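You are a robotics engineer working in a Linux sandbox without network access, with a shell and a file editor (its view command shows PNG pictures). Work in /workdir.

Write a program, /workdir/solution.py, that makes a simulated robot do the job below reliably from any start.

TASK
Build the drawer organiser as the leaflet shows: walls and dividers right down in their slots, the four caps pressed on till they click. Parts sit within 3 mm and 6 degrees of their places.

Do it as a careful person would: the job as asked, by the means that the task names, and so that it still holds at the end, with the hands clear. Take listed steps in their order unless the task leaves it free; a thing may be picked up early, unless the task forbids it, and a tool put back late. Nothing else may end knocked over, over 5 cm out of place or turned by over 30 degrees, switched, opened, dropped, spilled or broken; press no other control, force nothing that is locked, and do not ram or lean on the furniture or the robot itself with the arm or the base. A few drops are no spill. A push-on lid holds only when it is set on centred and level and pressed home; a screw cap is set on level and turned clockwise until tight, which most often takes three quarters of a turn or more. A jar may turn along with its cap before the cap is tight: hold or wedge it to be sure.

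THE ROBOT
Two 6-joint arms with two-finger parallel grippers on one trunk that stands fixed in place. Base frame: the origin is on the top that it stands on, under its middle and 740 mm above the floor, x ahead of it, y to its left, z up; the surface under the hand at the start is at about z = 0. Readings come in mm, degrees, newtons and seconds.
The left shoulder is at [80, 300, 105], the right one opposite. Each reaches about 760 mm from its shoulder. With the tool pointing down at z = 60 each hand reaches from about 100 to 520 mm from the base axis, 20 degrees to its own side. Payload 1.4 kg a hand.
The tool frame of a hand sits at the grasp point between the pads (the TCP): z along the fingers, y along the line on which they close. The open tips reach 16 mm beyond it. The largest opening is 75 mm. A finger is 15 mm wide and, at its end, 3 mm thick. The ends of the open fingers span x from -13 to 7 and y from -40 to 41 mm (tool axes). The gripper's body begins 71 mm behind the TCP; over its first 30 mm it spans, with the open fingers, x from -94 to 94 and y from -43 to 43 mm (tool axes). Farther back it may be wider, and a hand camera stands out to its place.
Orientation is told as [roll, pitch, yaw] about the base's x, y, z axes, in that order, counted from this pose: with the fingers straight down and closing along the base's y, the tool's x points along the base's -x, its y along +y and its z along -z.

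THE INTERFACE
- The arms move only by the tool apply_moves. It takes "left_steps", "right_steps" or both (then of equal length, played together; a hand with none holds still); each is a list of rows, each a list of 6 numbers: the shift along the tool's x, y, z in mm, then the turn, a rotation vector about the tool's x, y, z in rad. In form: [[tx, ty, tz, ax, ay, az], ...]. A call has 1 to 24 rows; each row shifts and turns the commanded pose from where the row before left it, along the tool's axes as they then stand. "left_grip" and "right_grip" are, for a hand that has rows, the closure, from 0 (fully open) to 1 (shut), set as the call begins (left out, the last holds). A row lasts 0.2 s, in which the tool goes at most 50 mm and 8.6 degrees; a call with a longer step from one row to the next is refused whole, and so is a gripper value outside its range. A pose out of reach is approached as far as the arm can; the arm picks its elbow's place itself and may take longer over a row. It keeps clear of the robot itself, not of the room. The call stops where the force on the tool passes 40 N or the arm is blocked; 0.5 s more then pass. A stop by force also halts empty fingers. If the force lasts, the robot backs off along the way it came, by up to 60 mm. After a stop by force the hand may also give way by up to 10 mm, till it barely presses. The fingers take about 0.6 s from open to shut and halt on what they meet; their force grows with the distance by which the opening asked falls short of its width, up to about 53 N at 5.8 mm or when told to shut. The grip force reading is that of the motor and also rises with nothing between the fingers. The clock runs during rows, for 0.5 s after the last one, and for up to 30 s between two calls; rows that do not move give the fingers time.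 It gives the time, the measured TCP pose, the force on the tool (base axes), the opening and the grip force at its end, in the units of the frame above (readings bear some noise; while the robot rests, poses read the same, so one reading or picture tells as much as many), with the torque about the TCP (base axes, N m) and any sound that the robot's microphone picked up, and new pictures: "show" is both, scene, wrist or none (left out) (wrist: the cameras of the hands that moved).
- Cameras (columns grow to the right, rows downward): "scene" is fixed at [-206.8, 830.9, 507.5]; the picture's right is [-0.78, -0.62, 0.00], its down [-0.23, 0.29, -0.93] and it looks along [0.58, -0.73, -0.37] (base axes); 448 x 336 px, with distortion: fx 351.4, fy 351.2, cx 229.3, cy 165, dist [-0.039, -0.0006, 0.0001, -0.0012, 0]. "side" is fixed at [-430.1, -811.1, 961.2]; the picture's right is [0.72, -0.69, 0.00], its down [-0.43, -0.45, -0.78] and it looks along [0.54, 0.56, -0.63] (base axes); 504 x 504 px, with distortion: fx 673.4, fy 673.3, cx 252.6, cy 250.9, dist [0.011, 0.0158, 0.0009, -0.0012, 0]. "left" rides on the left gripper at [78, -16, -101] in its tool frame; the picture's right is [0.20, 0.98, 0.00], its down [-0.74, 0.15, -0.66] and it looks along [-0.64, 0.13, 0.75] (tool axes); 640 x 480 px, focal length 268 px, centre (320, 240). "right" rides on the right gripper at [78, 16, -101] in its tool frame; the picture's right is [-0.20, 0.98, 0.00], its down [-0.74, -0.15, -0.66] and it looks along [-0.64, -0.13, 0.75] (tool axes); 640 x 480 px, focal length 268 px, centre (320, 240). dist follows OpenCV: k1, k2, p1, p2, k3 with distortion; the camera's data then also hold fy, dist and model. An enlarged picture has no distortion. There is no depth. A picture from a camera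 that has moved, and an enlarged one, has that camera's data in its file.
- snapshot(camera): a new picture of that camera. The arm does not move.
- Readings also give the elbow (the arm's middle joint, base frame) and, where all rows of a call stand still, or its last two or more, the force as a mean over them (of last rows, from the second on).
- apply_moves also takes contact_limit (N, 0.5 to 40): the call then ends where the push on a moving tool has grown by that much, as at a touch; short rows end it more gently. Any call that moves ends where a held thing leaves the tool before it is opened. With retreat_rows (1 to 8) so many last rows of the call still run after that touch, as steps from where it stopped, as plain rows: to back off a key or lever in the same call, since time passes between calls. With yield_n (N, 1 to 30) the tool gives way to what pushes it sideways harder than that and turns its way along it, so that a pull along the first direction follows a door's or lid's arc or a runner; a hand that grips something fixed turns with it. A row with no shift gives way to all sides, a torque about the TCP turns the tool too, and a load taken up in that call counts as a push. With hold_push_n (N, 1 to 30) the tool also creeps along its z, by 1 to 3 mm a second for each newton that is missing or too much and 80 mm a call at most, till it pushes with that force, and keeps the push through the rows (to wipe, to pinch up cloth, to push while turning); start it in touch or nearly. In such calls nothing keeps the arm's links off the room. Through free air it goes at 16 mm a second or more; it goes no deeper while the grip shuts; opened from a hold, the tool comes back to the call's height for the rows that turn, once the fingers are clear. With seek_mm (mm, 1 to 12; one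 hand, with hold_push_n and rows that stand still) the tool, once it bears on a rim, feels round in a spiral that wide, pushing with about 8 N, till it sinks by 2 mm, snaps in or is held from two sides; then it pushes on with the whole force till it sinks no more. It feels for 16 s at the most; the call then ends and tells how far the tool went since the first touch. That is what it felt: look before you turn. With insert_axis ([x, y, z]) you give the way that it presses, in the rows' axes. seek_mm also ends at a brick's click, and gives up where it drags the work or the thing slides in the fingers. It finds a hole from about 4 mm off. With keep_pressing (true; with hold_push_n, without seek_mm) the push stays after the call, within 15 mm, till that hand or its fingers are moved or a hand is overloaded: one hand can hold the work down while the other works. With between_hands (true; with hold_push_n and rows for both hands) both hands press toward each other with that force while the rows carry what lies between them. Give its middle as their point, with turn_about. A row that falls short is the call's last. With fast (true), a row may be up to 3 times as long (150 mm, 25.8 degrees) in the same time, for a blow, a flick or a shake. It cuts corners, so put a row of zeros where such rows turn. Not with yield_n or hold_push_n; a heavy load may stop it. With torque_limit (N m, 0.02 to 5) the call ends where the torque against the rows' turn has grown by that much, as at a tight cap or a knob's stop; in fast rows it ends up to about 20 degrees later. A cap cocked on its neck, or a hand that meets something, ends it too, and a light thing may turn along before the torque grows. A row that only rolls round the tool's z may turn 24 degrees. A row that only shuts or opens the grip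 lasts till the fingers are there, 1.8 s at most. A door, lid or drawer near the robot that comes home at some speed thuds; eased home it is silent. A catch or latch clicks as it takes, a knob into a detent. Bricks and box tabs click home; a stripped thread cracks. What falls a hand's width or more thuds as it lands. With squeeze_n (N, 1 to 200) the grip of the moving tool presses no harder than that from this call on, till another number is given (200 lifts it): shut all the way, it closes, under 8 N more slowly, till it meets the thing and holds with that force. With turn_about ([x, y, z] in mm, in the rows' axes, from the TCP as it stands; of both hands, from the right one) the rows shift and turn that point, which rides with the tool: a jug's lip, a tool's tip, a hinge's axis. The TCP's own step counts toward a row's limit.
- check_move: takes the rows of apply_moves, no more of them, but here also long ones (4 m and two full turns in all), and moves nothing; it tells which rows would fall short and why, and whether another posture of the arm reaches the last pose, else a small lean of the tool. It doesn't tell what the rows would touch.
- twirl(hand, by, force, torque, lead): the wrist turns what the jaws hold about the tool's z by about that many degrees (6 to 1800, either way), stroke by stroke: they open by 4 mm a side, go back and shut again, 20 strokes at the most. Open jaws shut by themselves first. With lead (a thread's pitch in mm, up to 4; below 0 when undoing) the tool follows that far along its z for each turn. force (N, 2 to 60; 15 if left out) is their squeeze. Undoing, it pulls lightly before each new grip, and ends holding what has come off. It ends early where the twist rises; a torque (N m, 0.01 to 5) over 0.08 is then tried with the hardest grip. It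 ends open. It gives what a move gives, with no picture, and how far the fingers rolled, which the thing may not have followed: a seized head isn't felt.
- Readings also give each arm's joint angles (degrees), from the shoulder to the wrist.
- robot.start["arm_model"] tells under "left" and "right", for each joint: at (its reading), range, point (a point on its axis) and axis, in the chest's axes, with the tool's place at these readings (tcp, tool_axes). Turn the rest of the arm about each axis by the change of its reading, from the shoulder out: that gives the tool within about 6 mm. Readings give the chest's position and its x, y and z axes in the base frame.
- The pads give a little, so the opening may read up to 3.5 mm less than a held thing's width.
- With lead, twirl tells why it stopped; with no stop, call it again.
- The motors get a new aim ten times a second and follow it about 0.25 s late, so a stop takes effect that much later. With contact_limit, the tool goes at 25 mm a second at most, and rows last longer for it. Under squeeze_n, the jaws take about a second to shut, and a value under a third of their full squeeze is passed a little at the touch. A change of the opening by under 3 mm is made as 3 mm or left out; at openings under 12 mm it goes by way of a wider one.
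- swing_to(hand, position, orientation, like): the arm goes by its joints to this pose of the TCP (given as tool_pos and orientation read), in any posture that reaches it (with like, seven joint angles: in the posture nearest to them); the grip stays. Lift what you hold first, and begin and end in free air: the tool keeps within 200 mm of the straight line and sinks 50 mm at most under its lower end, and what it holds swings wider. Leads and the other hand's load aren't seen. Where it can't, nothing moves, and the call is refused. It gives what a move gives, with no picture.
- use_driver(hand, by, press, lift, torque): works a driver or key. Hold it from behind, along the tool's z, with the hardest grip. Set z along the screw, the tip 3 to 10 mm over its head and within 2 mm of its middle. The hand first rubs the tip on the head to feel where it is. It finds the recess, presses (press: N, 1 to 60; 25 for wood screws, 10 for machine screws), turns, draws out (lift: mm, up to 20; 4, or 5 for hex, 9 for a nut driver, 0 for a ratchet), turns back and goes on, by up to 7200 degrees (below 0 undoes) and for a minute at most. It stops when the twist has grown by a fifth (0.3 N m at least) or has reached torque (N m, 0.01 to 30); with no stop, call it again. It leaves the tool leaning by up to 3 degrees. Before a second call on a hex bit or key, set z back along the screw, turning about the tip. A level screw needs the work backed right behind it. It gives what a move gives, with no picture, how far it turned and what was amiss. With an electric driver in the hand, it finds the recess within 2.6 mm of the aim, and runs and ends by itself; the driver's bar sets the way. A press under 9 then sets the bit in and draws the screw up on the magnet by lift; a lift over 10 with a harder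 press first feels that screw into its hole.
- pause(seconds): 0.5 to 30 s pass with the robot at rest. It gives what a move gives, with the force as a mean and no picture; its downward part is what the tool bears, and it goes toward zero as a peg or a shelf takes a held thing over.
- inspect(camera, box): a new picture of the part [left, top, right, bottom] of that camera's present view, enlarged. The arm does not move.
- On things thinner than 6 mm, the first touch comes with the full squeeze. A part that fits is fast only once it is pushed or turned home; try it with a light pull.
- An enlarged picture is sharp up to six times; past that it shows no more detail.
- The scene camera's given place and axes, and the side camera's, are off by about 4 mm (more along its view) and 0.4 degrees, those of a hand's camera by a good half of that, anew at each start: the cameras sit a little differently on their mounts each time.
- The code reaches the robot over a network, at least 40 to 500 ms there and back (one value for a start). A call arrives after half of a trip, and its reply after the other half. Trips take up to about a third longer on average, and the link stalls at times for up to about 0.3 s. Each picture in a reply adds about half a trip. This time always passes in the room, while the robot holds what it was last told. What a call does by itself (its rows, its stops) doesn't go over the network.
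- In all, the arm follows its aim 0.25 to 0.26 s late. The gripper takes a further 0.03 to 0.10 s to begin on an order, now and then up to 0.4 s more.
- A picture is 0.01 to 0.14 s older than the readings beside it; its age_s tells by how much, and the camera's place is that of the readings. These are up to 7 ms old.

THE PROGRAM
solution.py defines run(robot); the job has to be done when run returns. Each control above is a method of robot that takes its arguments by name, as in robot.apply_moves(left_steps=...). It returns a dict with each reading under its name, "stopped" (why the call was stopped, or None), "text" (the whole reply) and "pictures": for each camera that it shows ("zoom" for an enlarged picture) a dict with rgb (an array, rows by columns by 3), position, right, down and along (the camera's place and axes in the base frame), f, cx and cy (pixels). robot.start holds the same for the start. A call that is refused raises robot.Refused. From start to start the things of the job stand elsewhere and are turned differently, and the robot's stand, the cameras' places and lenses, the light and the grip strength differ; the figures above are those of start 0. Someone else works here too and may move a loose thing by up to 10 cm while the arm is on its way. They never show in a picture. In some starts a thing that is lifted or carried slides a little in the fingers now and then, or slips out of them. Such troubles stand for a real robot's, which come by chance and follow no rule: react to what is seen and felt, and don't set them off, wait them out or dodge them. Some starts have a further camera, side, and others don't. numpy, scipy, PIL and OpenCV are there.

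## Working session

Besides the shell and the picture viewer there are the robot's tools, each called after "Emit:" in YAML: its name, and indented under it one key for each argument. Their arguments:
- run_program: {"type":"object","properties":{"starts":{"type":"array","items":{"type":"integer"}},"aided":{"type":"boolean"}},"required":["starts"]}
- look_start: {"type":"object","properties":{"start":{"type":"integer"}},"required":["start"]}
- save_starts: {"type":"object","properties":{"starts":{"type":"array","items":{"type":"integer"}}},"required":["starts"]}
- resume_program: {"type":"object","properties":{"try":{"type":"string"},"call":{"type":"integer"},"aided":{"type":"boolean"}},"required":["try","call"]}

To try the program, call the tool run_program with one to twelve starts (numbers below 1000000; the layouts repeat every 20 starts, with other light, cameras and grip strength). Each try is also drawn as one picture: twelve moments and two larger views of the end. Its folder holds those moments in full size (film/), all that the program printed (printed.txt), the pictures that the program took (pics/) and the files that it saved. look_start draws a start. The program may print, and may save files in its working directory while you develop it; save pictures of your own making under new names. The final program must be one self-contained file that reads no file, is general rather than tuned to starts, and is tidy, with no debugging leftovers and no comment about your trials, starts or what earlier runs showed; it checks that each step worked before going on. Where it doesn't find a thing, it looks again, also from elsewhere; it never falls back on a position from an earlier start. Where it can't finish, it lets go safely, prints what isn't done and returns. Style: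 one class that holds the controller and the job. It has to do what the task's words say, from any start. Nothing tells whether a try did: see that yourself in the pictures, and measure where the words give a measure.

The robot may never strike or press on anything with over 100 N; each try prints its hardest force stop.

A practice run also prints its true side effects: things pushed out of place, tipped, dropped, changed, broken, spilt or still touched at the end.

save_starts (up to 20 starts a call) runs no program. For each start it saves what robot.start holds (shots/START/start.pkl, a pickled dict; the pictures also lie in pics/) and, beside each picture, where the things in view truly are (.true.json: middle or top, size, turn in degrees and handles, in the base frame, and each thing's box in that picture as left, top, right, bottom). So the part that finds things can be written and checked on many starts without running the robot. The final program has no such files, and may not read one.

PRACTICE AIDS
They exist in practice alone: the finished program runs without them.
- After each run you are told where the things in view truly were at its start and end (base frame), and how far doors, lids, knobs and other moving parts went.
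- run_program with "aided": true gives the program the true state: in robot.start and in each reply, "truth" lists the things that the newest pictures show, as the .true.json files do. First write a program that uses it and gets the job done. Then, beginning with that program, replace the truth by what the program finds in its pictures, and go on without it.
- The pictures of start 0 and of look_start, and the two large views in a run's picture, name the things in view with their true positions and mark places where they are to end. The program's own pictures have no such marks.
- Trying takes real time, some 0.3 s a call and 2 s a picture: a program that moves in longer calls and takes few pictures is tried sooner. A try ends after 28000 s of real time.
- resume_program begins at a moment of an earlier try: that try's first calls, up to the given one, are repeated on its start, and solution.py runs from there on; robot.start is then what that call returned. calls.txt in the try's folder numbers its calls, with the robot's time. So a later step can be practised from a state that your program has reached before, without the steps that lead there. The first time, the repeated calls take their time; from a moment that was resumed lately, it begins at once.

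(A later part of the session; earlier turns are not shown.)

```bash
cd /workdir/dev; cat src/d_grasps.py src/e_state.py src/f_motion.py
```

```text
# ---------------------------------------------------------------------------------------------
# Room for the hand, and ways to hold each kind of part

FINGER = np.array([(x, r, z, r) for z, r, low, high, count in (
    (14.5, 1.5, -6.5, 4, 4), (10, 2, -10, 4, 4), (5, 2.5, -14, 3.5, 4), (-1, 3, -19, 3, 5),
    (-8, 4, -24, 2.5, 5), (-17, 5.5, -30, 1, 5), (-28, 7.5, -39, -1, 4), (-40, 10, -50, -3.5, 4),
    (-55, 12, -93, -5.5, 6)) for x in np.linspace(low, high, count)])
PALM = np.array([(x, y, -73, 12) for x in np.linspace(-90, -4, 5) for y in (-33, -11, 11, 33)]
                + [(-44, 0, z, 38) for z in (-105, -135, -165)] + [(15, 0, -120, 14), (45, 0, -120, 14)])
PAD = np.array([(x, 0, z) for x in (-5.5, -2.5, .5, 3.5) for z in np.arange(-9.5, 16, 3)])
PAD_CELL = 9.0  # mm^2 of pad for each of its points


def hand_spheres(hand, opening):
    """Rows of x, y, z and radius in the tool's frame."""
    finger = FINGER + [0, opening / 2, 0, 0]
    return np.vstack([finger, finger * [1, -1, 1, 1], PALM, [82, -16 * SIDE[hand], -105, 20]])


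def make_room(pieces):
    """The solids of (shape, pose) pairs, ready for distance queries."""
    return Record(frames=np.array([inverse(T @ shift(*box.mean(0))) for shape, T in pieces
                                   for box in shape.solids], np.float32).reshape(-1, 4, 4),
                  halves=np.array([(box[1] - box[0]) / 2 for shape, _ in pieces
                                   for box in shape.solids], np.float32).reshape(-1, 3))


def clearance(room, poses, spheres, table=True, enough=40):
    """For each pose, the least gap between the spheres and the room's solids or the table."""
    centres, radii = carry(np.float32(poses), np.float32(spheres[:, :3])), np.float32(spheres[:, 3])
    least = np.minimum((centres[..., 2] - radii).min(-1) if table else enough, enough) + 0 * poses[:, 0, 0]
    if not len(poses):
        return least
    low, high = centres.min((0, 1)), centres.max((0, 1))
    for frame, half in zip(room.frames, room.halves):
        middle = inverse(frame)[:3, 3]
        reach = np.abs(frame[:3, :3]).T @ half + radii.max() + enough
        if (middle + reach > low).all() and (middle - reach < high).all():
            x, y, z = (np.abs(centres @ frame[k, :3] + frame[k, 3]) - half[k] for k in range(3))
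            gap = (np.sqrt(np.maximum(x, 0) ** 2 + np.maximum(y, 0) ** 2 + np.maximum(z, 0) ** 2)
                   + np.minimum(np.maximum(np.maximum(x, y), z), 0))
            least = np.minimum(least, (gap - radii).min(-1))
    return least


def hidden(room, eyes, targets):
    """Whether one of the room's solids lies between each eye and its target."""
    out = np.zeros(np.broadcast_shapes(eyes.shape, targets.shape)[:-1], bool)
    for frame, half in zip(room.frames, room.halves):
        out |= blocked(carry(frame, eyes), carry(frame, targets), np.array([[-half, half]]))
    return out


def sphere_gaps(fixed, poses, spheres):
    """For each pose, the least gap between the spheres, moved by it, and the fixed ones."""
    fixed, spheres, gaps = np.float32(fixed), np.float32(spheres), [np.zeros(0)]
    for first in range(0, len(poses), 200):
        centres = carry(np.float32(poses[first:first + 200]), spheres[:, :3])
        squares = ((centres ** 2).sum(-1)[..., None] + (fixed[:, :3] ** 2).sum(-1)
                   - 2 * centres @ fixed[:, :3].T)
        gaps.append((np.sqrt(np.abs(squares)) - spheres[:, 3:] - fixed[:, 3]).min((1, 2)))
    return np.concatenate(gaps)


def widths(kind, grasps):
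    """How wide the part is between the pads."""
    low, high = SHAPES[kind].solids[0]
    return (high - low)[np.abs(grasps[..., :3, 1]).argmax(-1)]


def make_grasps(kind):
    """Tool poses in the part's frame, with the cost of each grip."""
    shape = SHAPES[kind]
    if kind == "post":
        sides, tilts, spots, wanted = 4, range(-180, 180, 10), product([0], (12, 22, 32, 42)), 230
    elif kind == "cap":
        sides, tilts, spots, wanted = 4, range(-180, 180, 10), product([0], (3, 4.5, 6, 7.5, 9)), 110
    else:
        along = np.arange(-105, 106, 15)
        sides, tilts, wanted = 2, range(-60, 61, 10), 280
        spots = product(along[np.abs(along) < shape.radius - 15], (28, 38))
    poses = np.array([turn("z", 360 / sides * side) @ shift(x, 0, z) @ turn("y", tilt) @ DOWN @ shift(z=-11)
                      for (x, z), side, tilt in product(spots, range(sides), tilts)])
    boxes = shape.solids[:1] if kind in SMALL else shape.boxes
    pads = carry(poses, PAD)[:, :, None]
    area = PAD_CELL * ((pads > boxes[:, 0]) & (pads < boxes[:, 1])).all(-1).any(-1).sum(-1)
    palm = clearance(make_room([(shape, EYE)]), poses, hand_spheres("left", 0)[2 * len(FINGER):], False)
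    lever = norm((carry(poses, np.array([[0, 0, 5]]))[:, 0] - shape.middle)[:, :2])
    keep = (area > .5 * wanted) & (palm > 6)
    cost = 3 * np.maximum(0, 1 - area / wanted) + (lever / 70) ** 2
    return Record(poses=poses[keep], cost=cost[keep])


def way_out(tools):
    """The steepest direction in which open fingers can slide off what lies between them."""
    way = [0, 0, 1] - tools[..., 2, 1, None] * tools[..., :3, 1] - .01 * tools[..., :3, 2]
    return way / norm(way)[..., None]


def squared(hold, shape):
    """The hold once the pads have turned the part flat against them and centred it."""
    face = hold[:3, np.abs(hold[1, :3]).argmax()]
    middle = carry(hold, shape.solids[0].mean(0)[None])[0]
    return twist(np.r_[0, -middle[1], 0, np.cross(face * np.sign(face[1]), [0, 1, 0])], middle) @ hold


def apart(shape, A, B):
    """The farthest that a point of the shape lies apart in two poses."""
    return norm(carry(A, shape.points) - carry(B, shape.points)).max(-1)


GRASPS = {kind: make_grasps(kind) for kind in PLACES}


# The robot's own feet and its camera mast.
ROBOT = block_shape(*([(15, y - 40, 0), (105, y + 40, 150)] for y in (-300, 300)),
                    *([(15, y - 105, 0), (105, y + 105, 10)] for y in (-300, 300)),
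                    [(-60, -60, 0), (90, 60, 130)], [(-60, -40, 0), (50, 40, 400)])
REST = np.array([55, -25, 105, 70, 0, 0])
MIRROR = {"left": np.ones(6), "right": np.array([-1, 1, 1, 1, -1, -1])}

# Joint angles of the left arm from which it sees the middle of the table, and all of its half.
CALIBRATION_POSES = np.array([(-20, 3, 78, 70, -30, 102), (-42, 10, 76, 78, -20, 105),
                              (-45, -15, 110, 78, 0, 0), (-70, 0, 75, 76, 42, -102),
                              (-28, -10, 82, 80, 33, -95)])
OVERVIEW_POSES = np.array([(5, -10, 82, 80, 33, -95), (-28, -10, 82, 80, 33, -95),
                           (-20, 3, 78, 70, -30, 102), (10, -8, 85, 75, -28, 105),
                           (35, -8, 85, 75, -28, 105)])

# The tallest that small things stand, and the space that counts as taken before it has been seen.
CLUTTER = 76
UNSEEN = block_shape([(120, -700, 0), (800, 700, CLUTTER)], [(480, -700, 0), (800, 700, 290)])

# How far a hand stands off to look at what it will grip, and what a regrip costs in a plan.
STAND_OFF = 38
SET_DOWN, HANDOVER = 4, 7

LEAN = 10
DITHER = np.array([(0, 0), (1.3, 0), (-1.3, 0), (0, 0), (0, 1.3), (0, -1.3),
                   (0, 0), (-1.6, 1), (1.6, -1), (0, 0), (-1.6, -1), (1.6, 1)])


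class Stuck(Exception):
    """The job cannot go on."""


def make_part(kind, T):
    """state is loose, held, placed or lost; hold is the part's pose in the tool's frame."""
    return Record(kind=kind, shape=SHAPES[kind], pose=T, state="loose", hold=None, place=None,
                  sure=True, failures=0)


class Builder:
    """Keeps track of the arms and the parts, and does the job."""

    def __init__(self, robot):
        self.robot = robot
        self.random = np.random.default_rng(0)
        self.arms = {}
        for index, hand in enumerate(SIDE):
            reading = tool_reading(robot.start, hand)
            self.arms[hand] = Record(command=reading, joints=solve_joints(hand, reading), play=np.zeros(6),
                                     opening=robot.start[hand + "_grip_width"], tint=None, part=None,
                                     slots=np.arange(36) + 36 * index)
        # The filter's state: both arms' calibrations, then the bottom's x, y and yaw.
        self.state = np.zeros(75)
        self.doubt = np.diag(np.r_[ARM_DOUBT, ARM_DOUBT, 0, 0, 0] ** 2)
        self.parts = []
        self.racks = []
        self.fixtures = []
        self.assembly = SHAPES["bottom"]

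    # -----------------------------------------------------------------------------------------
    # Where the hands truly are

    def joint_errors(self, hand, joints):
        arm = self.arms[hand]
        state = self.state[arm.slots]
        return (state[OFFSET] + state[SAG] * weight_levers(hand, joints) + state[PLAY] * arm.play
                + state[LOCAL])

    def foot(self, hand):
        state = self.state[self.arms[hand].slots][FOOT]
        return twist(state * [1, 1, 1, RAD, RAD, RAD], np.array([60, 300 * SIDE[hand], 0]))

    def frames(self, hand, joints=None):
        joints = self.arms[hand].joints if joints is None else joints
        foot = self.foot(hand)
        return [foot @ frame for frame in links(hand, joints + self.joint_errors(hand, joints))]

    def tool(self, hand, joints=None):
        return self.frames(hand, joints)[-1]

    def mount(self, hand):
        return CAMERA[hand] @ twist(self.state[self.arms[hand].slots][MOUNT] * [1, 1, 1, RAD, RAD, RAD])

    def joints_for(self, hand, tool):
        """The joint readings at which the tool truly has this pose."""
        joints = solve_joints(hand, inverse(self.foot(hand)) @ tool)
        return joints - self.joint_errors(hand, joints)

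    def bottom(self):
        x, y, yaw = self.state[-3:]
        return shift(x, y) @ turn("z", yaw)

    def note_joints(self, hand, joints):
        """Follows the backlash, and lets the local part of the calibration fade with travel."""
        arm = self.arms[hand]
        travel, arm.joints = joints - arm.joints, joints
        arm.play = np.clip(arm.play + travel / .1, -1, 1)
        slots, fade = arm.slots[LOCAL], np.exp(-np.abs(travel) / 8)
        self.state[slots] *= fade
        self.doubt[slots] *= fade[:, None]
        self.doubt[:, slots] *= fade
        self.doubt[slots, slots] += (1 - fade ** 2) * ARM_DOUBT[LOCAL] ** 2

    def unsettle(self, distance, degrees):
        """Allows for the bottom having been moved."""
        self.doubt[-3:, -3:] += np.diag([distance, distance, degrees]) ** 2

    def sensitivity(self, hand):
        """How the bottom seems to twist about its middle, seen from this hand, per unit of state."""
        arm, frames = self.arms[hand], self.frames(hand)
        middle = carry(self.bottom(), self.assembly.middle[None])[0]
        joints = jacobian(frames, middle)
        out = np.zeros((6, len(self.state)))
        out[:, arm.slots] = -np.hstack([
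            joints, joints * weight_levers(hand, arm.joints), joints * arm.play, joints,
            screws(frames[-1] @ self.mount(hand), middle), screws(shift(60, 300 * SIDE[hand]), middle)])
        out[:, -3:] = screws(shift(*self.state[-3:-1]), middle)[:, [0, 1, 5]]
        return out, middle

    def calibrate(self, views):
        """Updates the filter from views of the assembly, all taken where one hand now stands."""
        hand = views[0].hand
        slope, middle = self.sensitivity(hand)
        floor = doubts(.1, .1, .1, .02, .02, .02) ** 2
        spread = np.linalg.cholesky(slope @ self.doubt @ slope.T + floor)
        start, size = self.bottom(), norm(norm(spread[:3])) + 150 * norm(norm(spread[3:]))
        if size > 4:
            trials = twist(self.random.normal(size=(3000, 6)) @ spread.T, middle) @ start
            start = climb(lambda poses, slack: support(views, self.assembly, poses, slack),
                          trials, self.assembly.middle, spread / 2, size / 5, brood=100, rounds=8)[0][0]
        others = self.in_hand(hand)
        fit = refine(views, self.assembly, start, spread, others)
        if fit.count < 25 or fit.quality < .4:
            return fit, False
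        seen = inverse(views[0].pose) @ fit.pose
        weight = np.linalg.solve(np.eye(6) + fit.information @ floor, fit.information)
        before, mounts = self.state.copy(), {hand: self.mount(hand) for hand in SIDE}
        for _ in range(3):
            slope, middle = self.sensitivity(hand)
            miss = untwist(self.tool(hand) @ self.mount(hand) @ seen @ inverse(self.bottom()), middle)
            gain = self.doubt @ slope.T @ np.linalg.solve(
                np.eye(6) + weight @ slope @ self.doubt @ slope.T, weight)
            self.state = before + gain @ (miss + slope @ (self.state - before))
        self.doubt = self.doubt - gain @ slope @ self.doubt
        self.doubt = (self.doubt + self.doubt.T) / 2
        for view in views:
            view.pose = self.camera(hand)
        for hand, arm in self.arms.items():
            if arm.part:
                arm.part.hold = self.mount(hand) @ inverse(mounts[hand]) @ arm.part.hold
        return fit, True

    def in_hand(self, hand):
        part = self.arms[hand].part
        return [(part.shape, self.tool(hand) @ part.hold)] if part else []

    def spot_bottom(self, view):
        """A rough pose of the bottom from its colour, or None."""
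        colours = chroma(view)
        ground = on_level(view, np.dstack(np.meshgrid(range(640), range(480))), 12)
        area = (view.free > 0) & (np.abs(ground[..., :2] - [380, -50]) < [280, 380]).all(-1)
        wood = np.percentile(colours[area], 40, axis=0)
        colours -= wood
        mask = np.uint8(area & (colours[..., 1] > .25) & (np.abs(colours[..., 0] + .15) < .4))
        count, labels, stats, _ = cv2.connectedComponentsWithStats(
            cv2.morphologyEx(mask, cv2.MORPH_OPEN, np.ones((9, 9))))
        if count < 2 or stats[1:, 4].max() < 6000:
            return None
        mask = labels == 1 + stats[1:, 4].argmax()
        layer = soften(view, mask, 4)
        rim = SHAPES["bottom"].points[:240:3] * [1, 1, 0] + [0, 0, 12]
        x, y = (ground[mask][:, :2].mean(0) + self.random.normal(size=(3000, 2)) * 40).T
        poses, scores = climb(
            lambda poses, _: cover([view], [layer], rim * [.9, .87, 1], poses)
            - cover([view], [layer], rim * [1.1, 1.13, 1], poses),
            shift(x, y) @ turn("z", self.random.uniform(-90, 90, 3000)),
            np.zeros(3), doubts(15, 15, 0, 0, 0, 6), 0)
        return poses[0] if scores[0] > .45 else None

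    def place_bottom(self, hand, T):
        """Starts the bottom's pose afresh from where this hand sees it."""
        self.state[-3:] = T[0, 3], T[1, 3], np.degrees(np.arctan2(T[1, 0], T[0, 0]))
        slope = self.sensitivity(hand)[0][[0, 1, 5]]
        follow = np.eye(len(self.state))
        follow[-3:] = np.c_[-np.linalg.solve(slope[:, -3:], slope[:, :-3]), np.zeros((3, 3))]
        self.doubt = follow @ self.doubt @ follow.T
        self.unsettle(5, 2)

    # -----------------------------------------------------------------------------------------
    # Moving

    def send(self, hand, commands=(), still=0, opening=None, **options):
        """Plays commanded poses, then some still rows; returns whether all of it ran."""
        arm = self.arms[hand]
        path = [arm.command]
        for goal in commands:
            start, step = path[-1], untwist(inverse(path[-1]) @ goal)
            count = int(max(norm(step[:3]) / 45, norm(step[3:]) / .14)) + 1
            path.extend(start @ twist(np.outer(np.arange(1, count + 1) / count, step)))
        path = np.array(path + path[-1:] * still)
        rows = untwist(inverse(path[:-1]) @ path[1:])
        if opening is not None:
            options[hand + "_grip"] = float(np.clip(1 - opening / 75, 0, 1))
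        for first in range(0, len(rows), 24):
            reply = self.robot.apply_moves(**{hand + "_steps": rows[first:first + 24].tolist()}, **options)
            self.take_readings(reply)
            if reply["stopped"]:
                arm.command = tool_reading(reply, hand)
                return False
        arm.command = path[-1]
        return True

    def take_readings(self, reply):
        self.reply = reply
        for hand, arm in self.arms.items():
            self.note_joints(hand, solve_joints(hand, tool_reading(reply, hand)))
            arm.opening = reply[hand + "_grip_width"]

    def send_joints(self, hand, joints, **options):
        return self.send(hand, links(hand, np.clip(joints, JOINT_LOW, JOINT_HIGH))[-1], **options)

    def line(self, hand, goal, pace=15, **options):
        """Moves the tool straight to goal, by pace mm a row."""
        start = self.tool(hand)
        step = untwist(inverse(start) @ goal)
        count = int(max(norm(step[:3]), 200 * norm(step[3:])) / pace) + 1
        joints = self.joints_for(hand, start @ twist(np.outer(np.arange(1, count + 1) / count, step)))
        joints += FRICTION * np.tanh((joints - self.arms[hand].joints) / .3)
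        return np.isfinite(joints).all() and self.send_joints(hand, joints, **options)

    def miss(self, hand, goal, points):
        """How far points, given in the tool's frame, are from where the pose goal puts them."""
        return carry(self.tool(hand), points) - carry(goal, points)

    def settle(self, hand, goal, points, sideways=.5, upright=1.5, tries=5):
        """Works against the joints' friction until the points are near enough to their aims."""
        arm = self.arms[hand]
        for _ in range(tries):
            miss = self.miss(hand, goal, points)
            if norm(miss[:, :2]).max() < sideways and np.abs(miss[:, 2]).max() < upright:
                return True
            aim = self.joints_for(hand, goal)
            lead = np.clip(solve_joints(hand, arm.command) - arm.joints, -.8, .8)
            way = np.sign(aim - arm.joints) * (np.abs(aim - arm.joints) > .12)
            lead += way * np.maximum(0, FRICTION / 2 - way * lead)
            if not np.isfinite(aim + lead).all() or not self.send_joints(hand, [aim + lead]):
                break
        return False

    def room(self, *without):
        """Everything on the table but these parts."""
        return make_room([(self.assembly, self.bottom()), (ROBOT, EYE), *self.racks, *self.fixtures,
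                          *((part.shape, part.pose) for part in self.parts
                            if part.state == "loose" and not any(part is other for other in without))])

    def bulk(self, hand, opening):
        """Spheres round the hand and what it holds."""
        spheres, part = hand_spheres(hand, opening), self.arms[hand].part
        if part:
            points = carry(part.hold, part.shape.points[::2])
            spheres = np.vstack([spheres, np.c_[points, np.ones(len(points))]])
        return spheres

    def body(self, hand):
        """Spheres round this arm's links and hand as they stand."""
        frames = self.frames(hand)
        corners = np.array([frame[:3, 3] for frame in frames[1:5]])
        bones = np.linspace(corners[:-1], corners[1:], 7).reshape(-1, 3)
        spheres = self.bulk(hand, self.arms[hand].opening)
        return np.vstack([np.c_[bones, np.full(len(bones), 42)],
                          np.c_[carry(frames[-1], spheres[:, :3]), spheres[:, 3]]])

    def route(self, hand, goal, opening):
        """A path of joint angles to goal that keeps clear of everything known, or None."""
        start, room, other = self.arms[hand].joints, self.room(), self.body(OTHER[hand])
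        spheres = self.bulk(hand, max(opening, self.arms[hand].opening))
        errors, foot = self.joint_errors(hand, goal), self.foot(hand)
        wrist = np.array([(0, 0, z, 45) for z in (0, 40, 80)])

        def gaps(joints):
            frames = links(hand, joints + errors)
            tools = foot @ frames[-1]
            return (tools, (carry(tools, spheres[:, :3])[..., 2] - spheres[:, 3]).min(1),
                    np.min([clearance(room, tools, spheres, enough=20),
                            clearance(room, foot @ frames[4], wrist, enough=20),
                            sphere_gaps(other, tools, spheres)], 0))

        def path_through(corners):
            path = []
            for a, b in zip(corners, corners[1:]):
                count = int(np.abs((b - a) * [1.6, 1.6, 1.3, 1, 1, .7]).max() / 1.5) + 1
                path.extend(a + np.outer(np.arange(1, count + 1) / count, b - a))

        ends, end_heights, end_gaps = gaps(np.array([start, goal]))
        raise_by = np.array([0, -1, 0, 0, 0, 0])
        plans = [[start + a * raise_by, goal + b * raise_by]
                 for a, b in sorted(product((0, 7, 15, 26), repeat=2), key=sum)]
        for _ in range(150):
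            a, b = (end + self.random.uniform(4, 24) * raise_by
                    + self.random.normal(size=6) * [2, 3, 5, 5, 3, 3] for end in (start, goal))
            between = (a + b) / 2 + self.random.normal(size=6) * [12, 8, 12, 12, 12, 25] + 8 * raise_by
            plans.append(list(np.clip([a, between, b], JOINT_LOW + 3, JOINT_HIGH - 3)))
        for floor, plan in product((CLUTTER + 18, 0), plans):
            path = path_through([start, *plan, goal])
            for stride in (6, 1):
                tools, height, gap = gaps(path[::stride])
                away = norm(tools[:, None, :3, 3] - ends[:, :3, 3]) + 2 * angle_between(tools[:, None], ends)
                beyond = np.maximum(away - 60, 0)
                if ((gap < np.minimum(16, (end_gaps - 1.5 + .2 * beyond).min(1))).any()
                        or (height < np.minimum(floor, (end_heights - 2 + .4 * beyond).min(1))).any()):
                    break
            else:
                return path
        return None

    def travel(self, hand, goal, opening=None):
        """Goes to these joint angles by a free path; the other arm makes way if it is empty."""
        arm = self.arms[hand]
        if np.abs(goal - REST * MIRROR[hand]).max() > 1 and not self.arms[OTHER[hand]].part:
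            self.rest(OTHER[hand])
        path = self.route(hand, goal, opening or arm.opening) if np.isfinite(goal).all() else None
        if path is None:
            return False
        marks = [0]
        for index in range(len(path)):
            ramp = min(len(marks), 1 + (len(path) - index) // 3, 5)
            if index - marks[-1] >= ramp or index == len(path) - 1:
                marks.append(index)
        if not self.send_joints(hand, path[marks[1:]], still=1, opening=opening):
            return False
        # What the joints miss by beyond their friction is an error in the reckoned command.
        arm.command = links(hand, arm.joints - .85 * np.clip(arm.joints - goal, -.7, .7))[-1]
        return True

    def rest(self, hand):
        if np.abs(self.arms[hand].joints - REST * MIRROR[hand]).max() > 3:
            self.travel(hand, REST * MIRROR[hand])

    def press(self, hand, stages, point, **options):
        """Goes through stages of (pose, force, rows), leaning on the soft joints so as to push
        down with each force at point, which is given in the tool's frame."""
        path = [solve_joints(hand, self.arms[hand].command)]
        for goal, force, rows in stages:
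            aim = self.joints_for(hand, goal)
            aim += FRICTION * np.tanh((aim - self.arms[hand].joints) / .3)
            levers = jacobian(self.frames(hand, aim), carry(goal, point[None])[0])[:3] / RAD / 1000
            step = aim + levers[2] * -force / STIFFNESS - path[-1]
            path.extend(path[-1] + np.outer(np.arange(1, rows + 1) / rows, step))
        return np.isfinite(path).all() and self.send_joints(hand, path[1:], **options)
```

```bash
cd /workdir/dev; cat src/g_look.py src/h_plan.py src/i_insert.py
```

```text
    # -----------------------------------------------------------------------------------------
    # Looking

    def camera(self, hand):
        return self.tool(hand) @ self.mount(hand)

    def view(self, hand, points=None):
        """A picture from this hand, enlarged round the points if they fill little of it."""
        camera = self.camera(hand)
        half = 320
        if points is not None:
            pixels, depth = project(Record(pose=camera, focal=268, centre=np.array([320, 240])), points)
            sharpest = max(56, 19000 / depth.min())
            low, high = np.clip([pixels.min(0), pixels.max(0)], 0, [640, 480])
            half = 4 * int(np.ceil(max(sharpest, *((high - low) / [2, 1.5] + 8)) / 4))
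        if half < 260:
            size = np.array([half, half * 3 // 4])
            middle = np.clip(np.int32((low + high) / 2), size, [640, 480] - size)
            box = np.r_[middle - size, middle + size].tolist()
            picture = self.robot.inspect(camera=hand, box=box)["pictures"]["zoom"]
        else:
            picture = self.robot.snapshot(camera=hand)["pictures"][hand]
        view = make_view(picture, camera, hand, self.arms[hand].opening, self.arms[hand].tint)
        arms = np.vstack([self.body(hand)[:14], self.body(OTHER[hand])])
        mask_out(view, arms, np.inf if points is None else depth.mean() - 10)
        return view

    def vantage(self, hand, target, others=(), hurry=1):
        """Joint angles with a clear view of target, from another side than the other views."""
        def spin(axis, low, high):
            return turn(axis, self.random.uniform(low, high, 2500))

        cameras = (shift(*target) @ spin("z", -180, 180) @ spin("y", 10, 55)
                   @ shift(z=self.random.uniform(160, 300, 2500)) @ spin("z", -180, 180)
                   @ DOWN @ spin("x", -32, -12) @ spin("y", -25, 25))
        tools = cameras @ inverse(self.mount(hand))
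        joints = self.joints_for(hand, tools)
        keep, spheres = (joint_room(joints) > 8) & (tools[:, 2, 2] < -.5), self.bulk(hand, 0)
        keep[keep] = clearance(self.room(), tools[keep], spheres) > 22
        keep[keep] = clearance(make_room([]), tools[keep], spheres, enough=200) > CLUTTER + 22
        joints, eyes = joints[keep], cameras[keep, :3, 3]
        spots = target + [(0, 0, 14), (9, 9, 0), (9, -9, 0), (-9, 9, 0), (-9, -9, 0)]
        ways = (eyes - target) / norm(eyes - target)[:, None]
        cost = (norm(eyes - target) / 100 + hurry * norm(joints - self.arms[hand].joints) / 120
                + hidden(self.room(*self.near(target, 25)), eyes[:, None], spots).sum(1))
        for view in others:
            way = view.pose[:3, 3] - target
            cost += 10 * np.maximum(ways @ way / norm(way) - .6, 0)
        return joints[cost.argmin()] if len(cost) else np.full(6, np.nan)

    def near(self, point, distance):
        return [part for part in self.parts if part.state == "loose"
                and norm(carry(part.pose, part.shape.middle[None])[0] - point) < distance]

    def look_at(self, target, radius, earlier=(), count=3):
        """Close views of a ball round target from several sides."""
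        views = []
        for hand in sorted(SIDE, key=lambda hand: -target[1] * SIDE[hand]) * 2:
            while (len(views) < count and not self.arms[hand].part
                   and self.travel(hand, self.vantage(hand, target, [*earlier, *views]), 0)):
                views.append(self.view(hand, target + radius * COMPASS))
        return views

    def blockers(self, part=None):
        """The (shape, pose) pairs that can hide a part."""
        return [(self.assembly, self.bottom()), *self.racks,
                *((other.shape, other.pose) for other in self.parts
                  if other.state == "loose" and other is not part)]

    def follow_bottom(self, hand, view):
        """Calibrates by this view, looking wider and wider for a bottom that was moved."""
        before = self.doubt.copy()
        for distance, degrees in ((1, .4), (5, 2), (20, 6), (50, 15)):
            self.unsettle(distance, degrees)
            start = self.state[-3:].copy()
            fit, matched = self.calibrate([view])
            if matched:
                say("plate", hand, fit.quality, fit.count, distance, self.state[-3:] - start)
                return True
            self.doubt = before.copy()
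        return False

    # -----------------------------------------------------------------------------------------
    # Finding things

    def get_bearings(self):
        """Finds the bottom, and from views of it each arm's errors and each camera's tint."""
        self.fixtures, found = [(UNSEEN, EYE)], False
        for hand, arm in self.arms.items():
            tints, views = [], []
            for index in range(20):
                if len(views) == 11:
                    break
                if found and index >= len(CALIBRATION_POSES):
                    target = self.bottom()[:3, 3] + self.random.uniform(-1, 1, 3) * [60, 60, 0]
                    joints = self.vantage(hand, target, views[-1:], -2 * (index % 2))
                else:
                    joints = CALIBRATION_POSES[index % len(CALIBRATION_POSES)] * MIRROR[hand]
                if not self.travel(hand, joints, 0):
                    continue
                view = self.view(hand)
                tints.append(table_colours(view))
                rough = None if found else self.spot_bottom(view)
                if rough is not None:
                    self.place_bottom(hand, rough)
                if (found or rough is not None) and self.calibrate([view])[1]:
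                    found = True
                    views.append(view)
            if len(views) < 4:
                raise Stuck("the bottom was not found")
            arm.tint = np.median(np.vstack(tints[:len(CALIBRATION_POSES)]), 0)

    def look_round(self, jitter=0):
        return [self.view(hand) for hand, joints in product(SIDE, OVERVIEW_POSES)
                if not self.arms[hand].part
                and self.travel(hand, joints * MIRROR[hand] + self.random.uniform(-1, 1, 6) * jitter, 0)]

    def find_racks(self, views):
        """Finds the racks with their panels, and the leaflet; returns whether the racks are sure."""
        pieces, fits = [(SHAPES["bottom"], self.bottom())], {}
        for index in (1, 0, 1, 0):
            if index not in fits:
                fit = find_rack(views, *RACKS[index], make_room(pieces), self.random)
                say("rack", float(fit.quality), fit.pose[:3, 3])
                if fit.quality > .45:
                    fits[index] = fit
                    pieces.append((block_shape([(-120, -110, 0), (120, 110, 60)]), fit.pose))
        if len(fits) < 2:
            return False
        for index, (rack, load) in enumerate(RACKS):
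            self.racks.append((rack, fits[index].pose))
            self.parts += [make_part(kind, fits[index].pose @ T) for kind, T in load]
        leaflet = find_leaflet(views, self.random)
        self.fixtures = [] if leaflet is None else [(STAND, leaflet)]
        return True

    def examine(self, kind, centre, part=None):
        """The best fit of a post or cap near centre, from up to three rounds of views, or None."""
        earlier, best = [], None
        for _ in range(3):
            views = self.look_at(centre, SHAPES[kind].radius + 20, earlier)
            if not views:
                break
            fit = find_small(views, kind, centre, 10 if kind == "post" else 4, self.blockers(part), self.random)
            fit.sure = fit.quality > .68 and fit.margin > 20
            say("examine", kind, centre, "q", float(fit.quality), "mg", float(fit.margin), "col", float(fit.colour), "tilt", float(np.degrees(np.arccos(fit.pose[2, 2]))))
            if fit.colour < .5:
                break
            if best is None or (fit.sure, fit.quality) > (best.sure, best.quality):
                best, centre = fit, carry(fit.pose, SHAPES[kind].middle[None])[0]
            if fit.sure or part is None and kind == "cap":
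                break
            earlier = views
        return best if best and best.quality > (.5 if kind == "post" else .3) else None

    def find_loose(self, kind, views):
        """Finds afresh the posts or caps that are neither built in nor held."""
        self.parts = [part for part in self.parts if part.kind != kind or part.state in ("placed", "held")]
        shape, doubtful = SHAPES[kind], []

        def claimed(point, gap):
            room = make_room([(shape, self.whereabouts(part)) for part in self.all_of(kind)])
            return clearance(room, shift(*point)[None], np.zeros((1, 4)), False)[0] < gap

        def add(fit):
            if len(self.all_of(kind)) < 4 and not claimed(carry(fit.pose, shape.middle[None])[0], 2):
                self.parts.append(make_part(kind, fit.pose))
                self.parts[-1].sure = fit.sure

        for centre in find_spots(views, kind, self.room()):
            if len(self.all_of(kind)) < 4 and not claimed(centre, 9):
                fit = self.examine(kind, centre)
                if fit and (fit.sure or kind == "cap" and fit.colour > .7):
                    add(fit)
                elif fit:
                    doubtful.append(fit)
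        for fit in sorted(doubtful, key=lambda fit: -fit.quality):
            add(fit)

    def all_of(self, kind):
        return [part for part in self.parts if part.kind == kind]

    def whereabouts(self, part):
        for hand, arm in self.arms.items():
            if arm.part is part:
                return self.tool(hand) @ part.hold
        return self.bottom() @ part.place if part.state == "placed" else part.pose

    def survey(self):
        """Finds the racks, the leaflet, the posts and the caps."""
        for jitter in (0, 6, 10):
            views = self.look_round(jitter)
            if self.find_racks(views):
                break
        else:
            raise Stuck("the racks were not found")
        for kind in SMALL:
            self.find_loose(kind, views)

    def sight(self, hand, part):
        """Corrects a part's pose from the hand that is about to grip it; returns whether it shows."""
        shape, T = part.shape, self.whereabouts(part)
        view = self.view(hand, carry(T, shape.points))
        others = self.blockers(part)
        if part.state == "held":
            spread = doubts(1.2, 1.2, 1.2, .7, .7, .7)
        elif part.kind in SMALL:
            spread = doubts(2, 2, 1, 2, 2, 3)
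        else:
            spread = doubts(2, 2, .4, .7, .2, .5, T)
        fit = locate([showing(view, part.kind)], shape, T, spread, others)
        say("sight", part.kind, hand, "q", float(fit.quality), fit.count, deg(untwist(fit.pose @ inverse(T), carry(T, shape.middle[None])[0])))
        shot(self, view, [(shape, fit.pose)], "sight")
        if fit.quality < .5 or fit.count < 15:
            part.pose = T
            return False
        part.pose = fit.pose
        if part.kind == "post" or "long" in part.kind:
            fits = [judge([view], part.kind, fit.pose @ turn("z", yaw), others)
                    for yaw in range(0, 360, 90 if part.kind == "post" else 180)]
            best = max(fits, key=lambda fit: fit.evidence)
            if best.evidence > fits[0].evidence + 12 and part.state == "loose":
                say("TURNED", np.array([fit.evidence for fit in fits]))
                part.pose = best.pose
        return True

    def check_hold(self, hand, fresh=False):
        """Corrects the held part's pose in the hand, allowing for it having slid between the pads."""
        part, tool = self.arms[hand].part, self.tool(hand)
        T = tool @ part.hold
        raw = of_held(self.view(hand, carry(T, part.shape.points)))
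        view = showing(raw, part.kind)
        if not fresh:
            spread = doubts(.2, .3, .2, .3, .15, .3, tool)
        else:
            spread = doubts(.6, .6, .5, .6, 2 if part.kind in SMALL else .4, .6, tool)
        firm = refine([view], part.shape, T, spread, reaches=(10, 8, 6, 4, 3, 2, 2) if fresh else (5, 3, 2))
        slid = locate([view], part.shape, firm.pose, doubts(4, .3, 4, .3, 6, .3, tool))
        moved = apart(part.shape, slid.pose, firm.pose)
        fit = slid if slid.quality > firm.quality + .08 and moved > 1.2 else firm
        say("hold", float(firm.quality), float(slid.quality), "mv", float(moved), "SLID" * int(fit is slid), deg(untwist(inverse(tool) @ fit.pose @ inverse(part.hold), part.hold[:3, 3])))
        shot(self, raw, [(part.shape, fit.pose)], "hold")
        if fit.quality > .45:
            part.hold = inverse(tool) @ fit.pose
        return fit.quality > .45

    # -----------------------------------------------------------------------------------------
    # Planning the grips

    def leeway(self, hand, tools):
        """By how many degrees the joints keep within their ranges at these tool poses."""
        offsets = self.state[self.arms[hand].slots][OFFSET]
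        return joint_room(solve_joints(hand, inverse(self.foot(hand)) @ tools) - offsets)

    def effort(self, hand, kind, poses, grasps, room, rise, care=1.0):
        """What each grasp costs with the part in each pose, from which it is to rise that far.
        Grasps without room to come, grip and go cost infinitely much."""
        tools = (poses[:, None] @ grasps).reshape(-1, 4, 4)
        width = np.tile(widths(kind, grasps), len(poses))
        index = np.flatnonzero(tools[:, 2, 2] < .1)
        tools, width = tools[index], width[index]
        leeway, gap = np.full((2, len(index)), 40.0)
        for step in (EYE, shift(z=rise), pose(position=STAND_OFF * way_out(tools))):
            keep = leeway > 6 * care
            leeway[keep] = np.minimum(leeway[keep], self.leeway(hand, (step @ tools)[keep]))
        for size, (back, spare) in product(np.unique(width), ((0, 0), (0, 10), (10, 10), (22, 10), (38, 10))):
            keep = (leeway > 6 * care) & (gap > 1.8 * care) & (width == size)
            away = pose(position=back * way_out(tools[keep])) @ tools[keep]
            gap[keep] = np.minimum(gap[keep], clearance(room, away, hand_spheres(hand, size + spare), enough=12))
        tilt = np.degrees(np.arccos(np.clip(-tools[:, 2, 2], -1, 1)))
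        cost = np.full(len(poses) * len(grasps), np.inf)
        cost[index] = np.where((leeway > 6 * care) & (gap > 1.8 * care),
                               (tilt / 45) ** 2 + 6 / np.maximum(leeway, 1) + 3 / np.maximum(gap, .5), np.inf)
        return cost.reshape(len(poses), len(grasps))

    def seat_effort(self, hand, kind, place, grasps, room, care=1.0):
        """The same for putting the part in, each way round that it fits."""
        seats = self.bottom() @ place @ ALIKE[kind] @ shift(z=4 * (kind == "cap"))
        return 1.5 * self.effort(hand, kind, seats, grasps, room, MOUTHS[kind][0] + 14, care)

    def resting_poses(self, kind, room, count=70):
        """Poses in which the part can stand free on the table or on the bare bottom."""
        draw = self.random.uniform
        poses = np.vstack([shift(draw(170, 560, 600), draw(-330, 330, 600)),
                           self.bottom() @ shift(draw(-95, 95, 60), draw(-60, 60, 60), 12)])
        poses = self.random.permutation(poses @ turn("z", draw(-180, 180, len(poses))))
        ends = FEET[kind][:, 0]
        space = np.array([(x, 0, 28, 25) for x in np.linspace(ends[0], ends[-1], 7)])
        return poses[clearance(room, poses, space, False) > 2][:count] @ shift(z=-FEET[kind][0, 2])

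    def plan(self, part, place):
        """The cheapest way to get a part to its place: a hand, its grasp, and that hand's next move."""
        kind, room, grasps = part.kind, self.room(part), GRASPS[part.kind]
        holder = [hand for hand, arm in self.arms.items() if arm.part is part]
        if holder:
            starts, care = [(holder[0], inverse(part.hold)[None], np.zeros(1))], .3
        else:
            starts, care = [], 1.0
            for hand in SIDE:
                cost = (grasps.cost + self.effort(hand, kind, part.pose[None], grasps.poses, room, STAND_OFF)[0]
                        + self.random.uniform(0, 2, len(grasps.cost)) * part.failures)
                if np.isfinite(cost).any():
                    starts.append((hand, grasps.poses[np.isfinite(cost)], cost[np.isfinite(cost)]))
        plans = [Record(cost=np.inf, move=None)]

        def offer(move, hand, holds, costs, goals):
            goal, hold = np.unravel_index(costs.argmin(), costs.shape)
            plans.append(Record(cost=costs[goal, hold], move=move, hand=hand, grasp=holds[hold], goal=goals[goal]))

        def cheapest():
            return min(plans, key=lambda plan: plan.cost)

        for hand, holds, costs in starts:
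            offer("put", hand, holds, costs + self.seat_effort(hand, kind, place, holds, room, care)
                  + 3 * part.failures * bool(holder), place @ ALIKE[kind])
        if not starts or cheapest().cost < SET_DOWN + (2 if holder else 5):
            return cheapest()
        remain = {hand: grasps.cost + self.seat_effort(hand, kind, place, grasps.poses, room).min(0)
                  for hand in SIDE}
        rests = self.resting_poses(kind, room)
        if kind in SMALL and len(rests):
            at_rest = {hand: self.effort(hand, kind, rests, grasps.poses, room, STAND_OFF) for hand in SIDE}
            onward = SET_DOWN + np.min([(at_rest[hand] + remain[hand]).min(1) for hand in SIDE], 0)[:, None]
            for hand, holds, costs in starts:
                offer("set down", hand, holds,
                      costs + self.effort(hand, kind, rests, holds, room, 25, care) + onward, rests)
            remain = {hand: np.minimum(remain[hand], grasps.cost + (at_rest[hand] + onward).min(0))
                      for hand in SIDE}
        if cheapest().cost > HANDOVER + (3 if holder else 6):
            plans += [self.plan_handover(kind, *start, remain[OTHER[start[0]]], room) for start in starts]
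        return cheapest()

    def plan_handover(self, kind, giver, holds, costs, remain, room):
        """The cheapest way to pass the part to the other hand, for each grasp of which remain is left."""
        taker, grasps, best = OTHER[giver], GRASPS[kind].poses, Record(cost=np.inf, move=None)
        first, second = (index.ravel() for index in np.meshgrid(
            np.argsort(costs)[:24], np.flatnonzero(np.isfinite(remain))))
        across = inverse(holds[first]) @ grasps[second]
        gap = np.where(across[:, 2, 2] < .75, 15.0, 0)
        for size, other in set(zip(widths(kind, holds[first]), widths(kind, grasps[second]))):
            pairs = (widths(kind, holds[first]) == size) & (widths(kind, grasps[second]) == other)
            for back, (gives, takes) in [(0, (0, 0)), *product((0, 8, 20), ((0, 1), (1, 0)))]:
                keep = pairs & (gap > 2.5)
                moved = shift(z=back * gives) @ across[keep] @ shift(z=-back * takes)
                gap[keep] = np.minimum(gap[keep], sphere_gaps(hand_spheres(giver, size + 12 * gives), moved,
                                                              hand_spheres(taker, other + 12 * takes)))
        pair_cost = np.where(gap > 2.5, HANDOVER + costs[first] + remain[second] + 10 / np.maximum(gap, 1), np.inf)
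        pairs = np.flatnonzero(np.isfinite(pair_cost))
        if not len(pairs):
            return best
        tools = pose(Rotation.random(9000, random_state=self.random).as_matrix(),
                     self.random.uniform((240, -130, 120), (470, 130, 260), (9000, 3)))
        tools, ease = self.in_the_air(giver, tools, room)
        for pair in pairs[np.argsort(pair_cost[pairs] + self.random.uniform(0, 1, len(pairs)))[:60]]:
            if pair_cost[pair] < best.cost:
                takers, cost = self.in_the_air(taker, tools @ across[pair], room, ease)
                part = carry(takers @ inverse(grasps[second[pair]]), SHAPES[kind].points[::4])
                cost = np.where(part[..., 2].min(1) > CLUTTER + 20, cost + pair_cost[pair], np.inf)
                if len(cost) and cost.min() < best.cost:
                    best = Record(cost=cost.min(), move="hand over", hand=giver, grasp=holds[first[pair]],
                                  goal=takers[cost.argmin()] @ inverse(grasps[second[pair]]),
                                  next_grasp=grasps[second[pair]], gap=gap[pair])
        return best

    def in_the_air(self, hand, tools, room, cost=0):
        """Those tool poses that suit a handover, and cost with theirs added."""
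        back = tools @ shift(z=-STAND_OFF)
        leeway = np.minimum(self.leeway(hand, tools), self.leeway(hand, back))
        keep, spheres = leeway > 8, hand_spheres(hand, 40)
        keep[keep] = clearance(make_room([]), tools[keep], spheres, enough=200) > CLUTTER + 15
        keep[keep] = clearance(room, back[keep], spheres) > 20
        return tools[keep], (cost + 12 / np.maximum(leeway, 1) + tools[:, 2, 3] / 500)[keep]

    # -----------------------------------------------------------------------------------------
    # Putting a held part in its place

    def feet(self, hand, place):
        """How far the held part's feet are from their seats, in the place's axes."""
        part = self.arms[hand].part
        now = inverse(self.bottom() @ place) @ self.tool(hand) @ part.hold
        return carry(now, FEET[part.kind]) - FEET[part.kind]

    def enter(self, hand, place, height, aside):
        """Tries once to get past the mouth at this height; walls lean in with one edge first."""
        part = self.arms[hand].part
        mouth = self.bottom() @ place @ shift(*aside, height)
        feet, back = carry(part.hold, FEET[part.kind]), inverse(part.hold)
        if "wall" in part.kind:
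            def at(side, degrees, ahead, z):
                return (mouth @ shift(0, side * (3 + ahead), z) @ turn("x", -side * degrees)
                        @ shift(y=-3 * side) @ back)

            side = max((1, -1), key=lambda side: joint_room(self.joints_for(hand, at(side, LEAN, 0, 0))))
            over = at(side, LEAN, -2.5, 4)
            stages = [(at(side, LEAN, -2.5, -5), 0, 4), (at(side, LEAN, 3, -6), 0, 4),
                      (at(side, 0, 3, -7), 0, 5), (at(side, 0, 0, -12), 0, 3)]
        else:
            over = shift(z=3.5) @ mouth @ back
            stages = [(shift(z=-2) @ mouth @ back, 0, 3), (shift(z=-10) @ mouth @ back, 0, 3)]
        if not self.line(hand, shift(z=1) @ over, pace=6):
            return False
        self.settle(hand, over, feet, 1 if "wall" in part.kind else .6)
        say("over", self.feet(hand, place))
        self.press(hand, stages, feet.mean(0))
        say("in", self.robot.n, self.feet(hand, place))
        return self.feet(hand, place)[:, 2].max() < height - 4.5

    def lower(self, hand, place, goal):
        """Lowers the part in its slot step by step; returns whether it got down to this height."""
        part = self.arms[hand].part
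        seat, point = self.bottom() @ place, carry(part.hold, FEET[part.kind]).mean(0)
        lowest, stuck = np.inf, 0
        while stuck < 2:
            feet = self.feet(hand, place)
            say("lower", self.robot.n, feet, stuck)
            if feet[:, 2].max() < goal + 3.5:
                return True
            if np.abs(feet[:, :2]).max() > 6 or np.ptp(feet[:, 2]) > 7:
                return False
            height = feet[:, 2].mean()
            stuck, lowest = (0, height) if height < lowest - 3 else (stuck + 1, lowest)
            step = seat @ shift(z=max(height - 14, goal or -4))
            if not self.press(hand, [(step @ inverse(part.hold), 0, 4)], point):
                return False
        return False

    def insert(self, hand, place, attempt):
        """Takes the held part through each mouth down to its seat; returns whether it is there."""
        mouths = MOUTHS[self.arms[hand].part.kind]
        for height, below in zip(mouths, (*mouths[1:], None)):
            for aside in np.roll(DITHER, -3 * attempt, 0)[:3 if height < mouths[0] else 2]:
                if self.enter(hand, place, height, aside):
                    break
            else:
                return False
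            if not self.lower(hand, place, below + 6 if below else 0):
                return False
        return True
```

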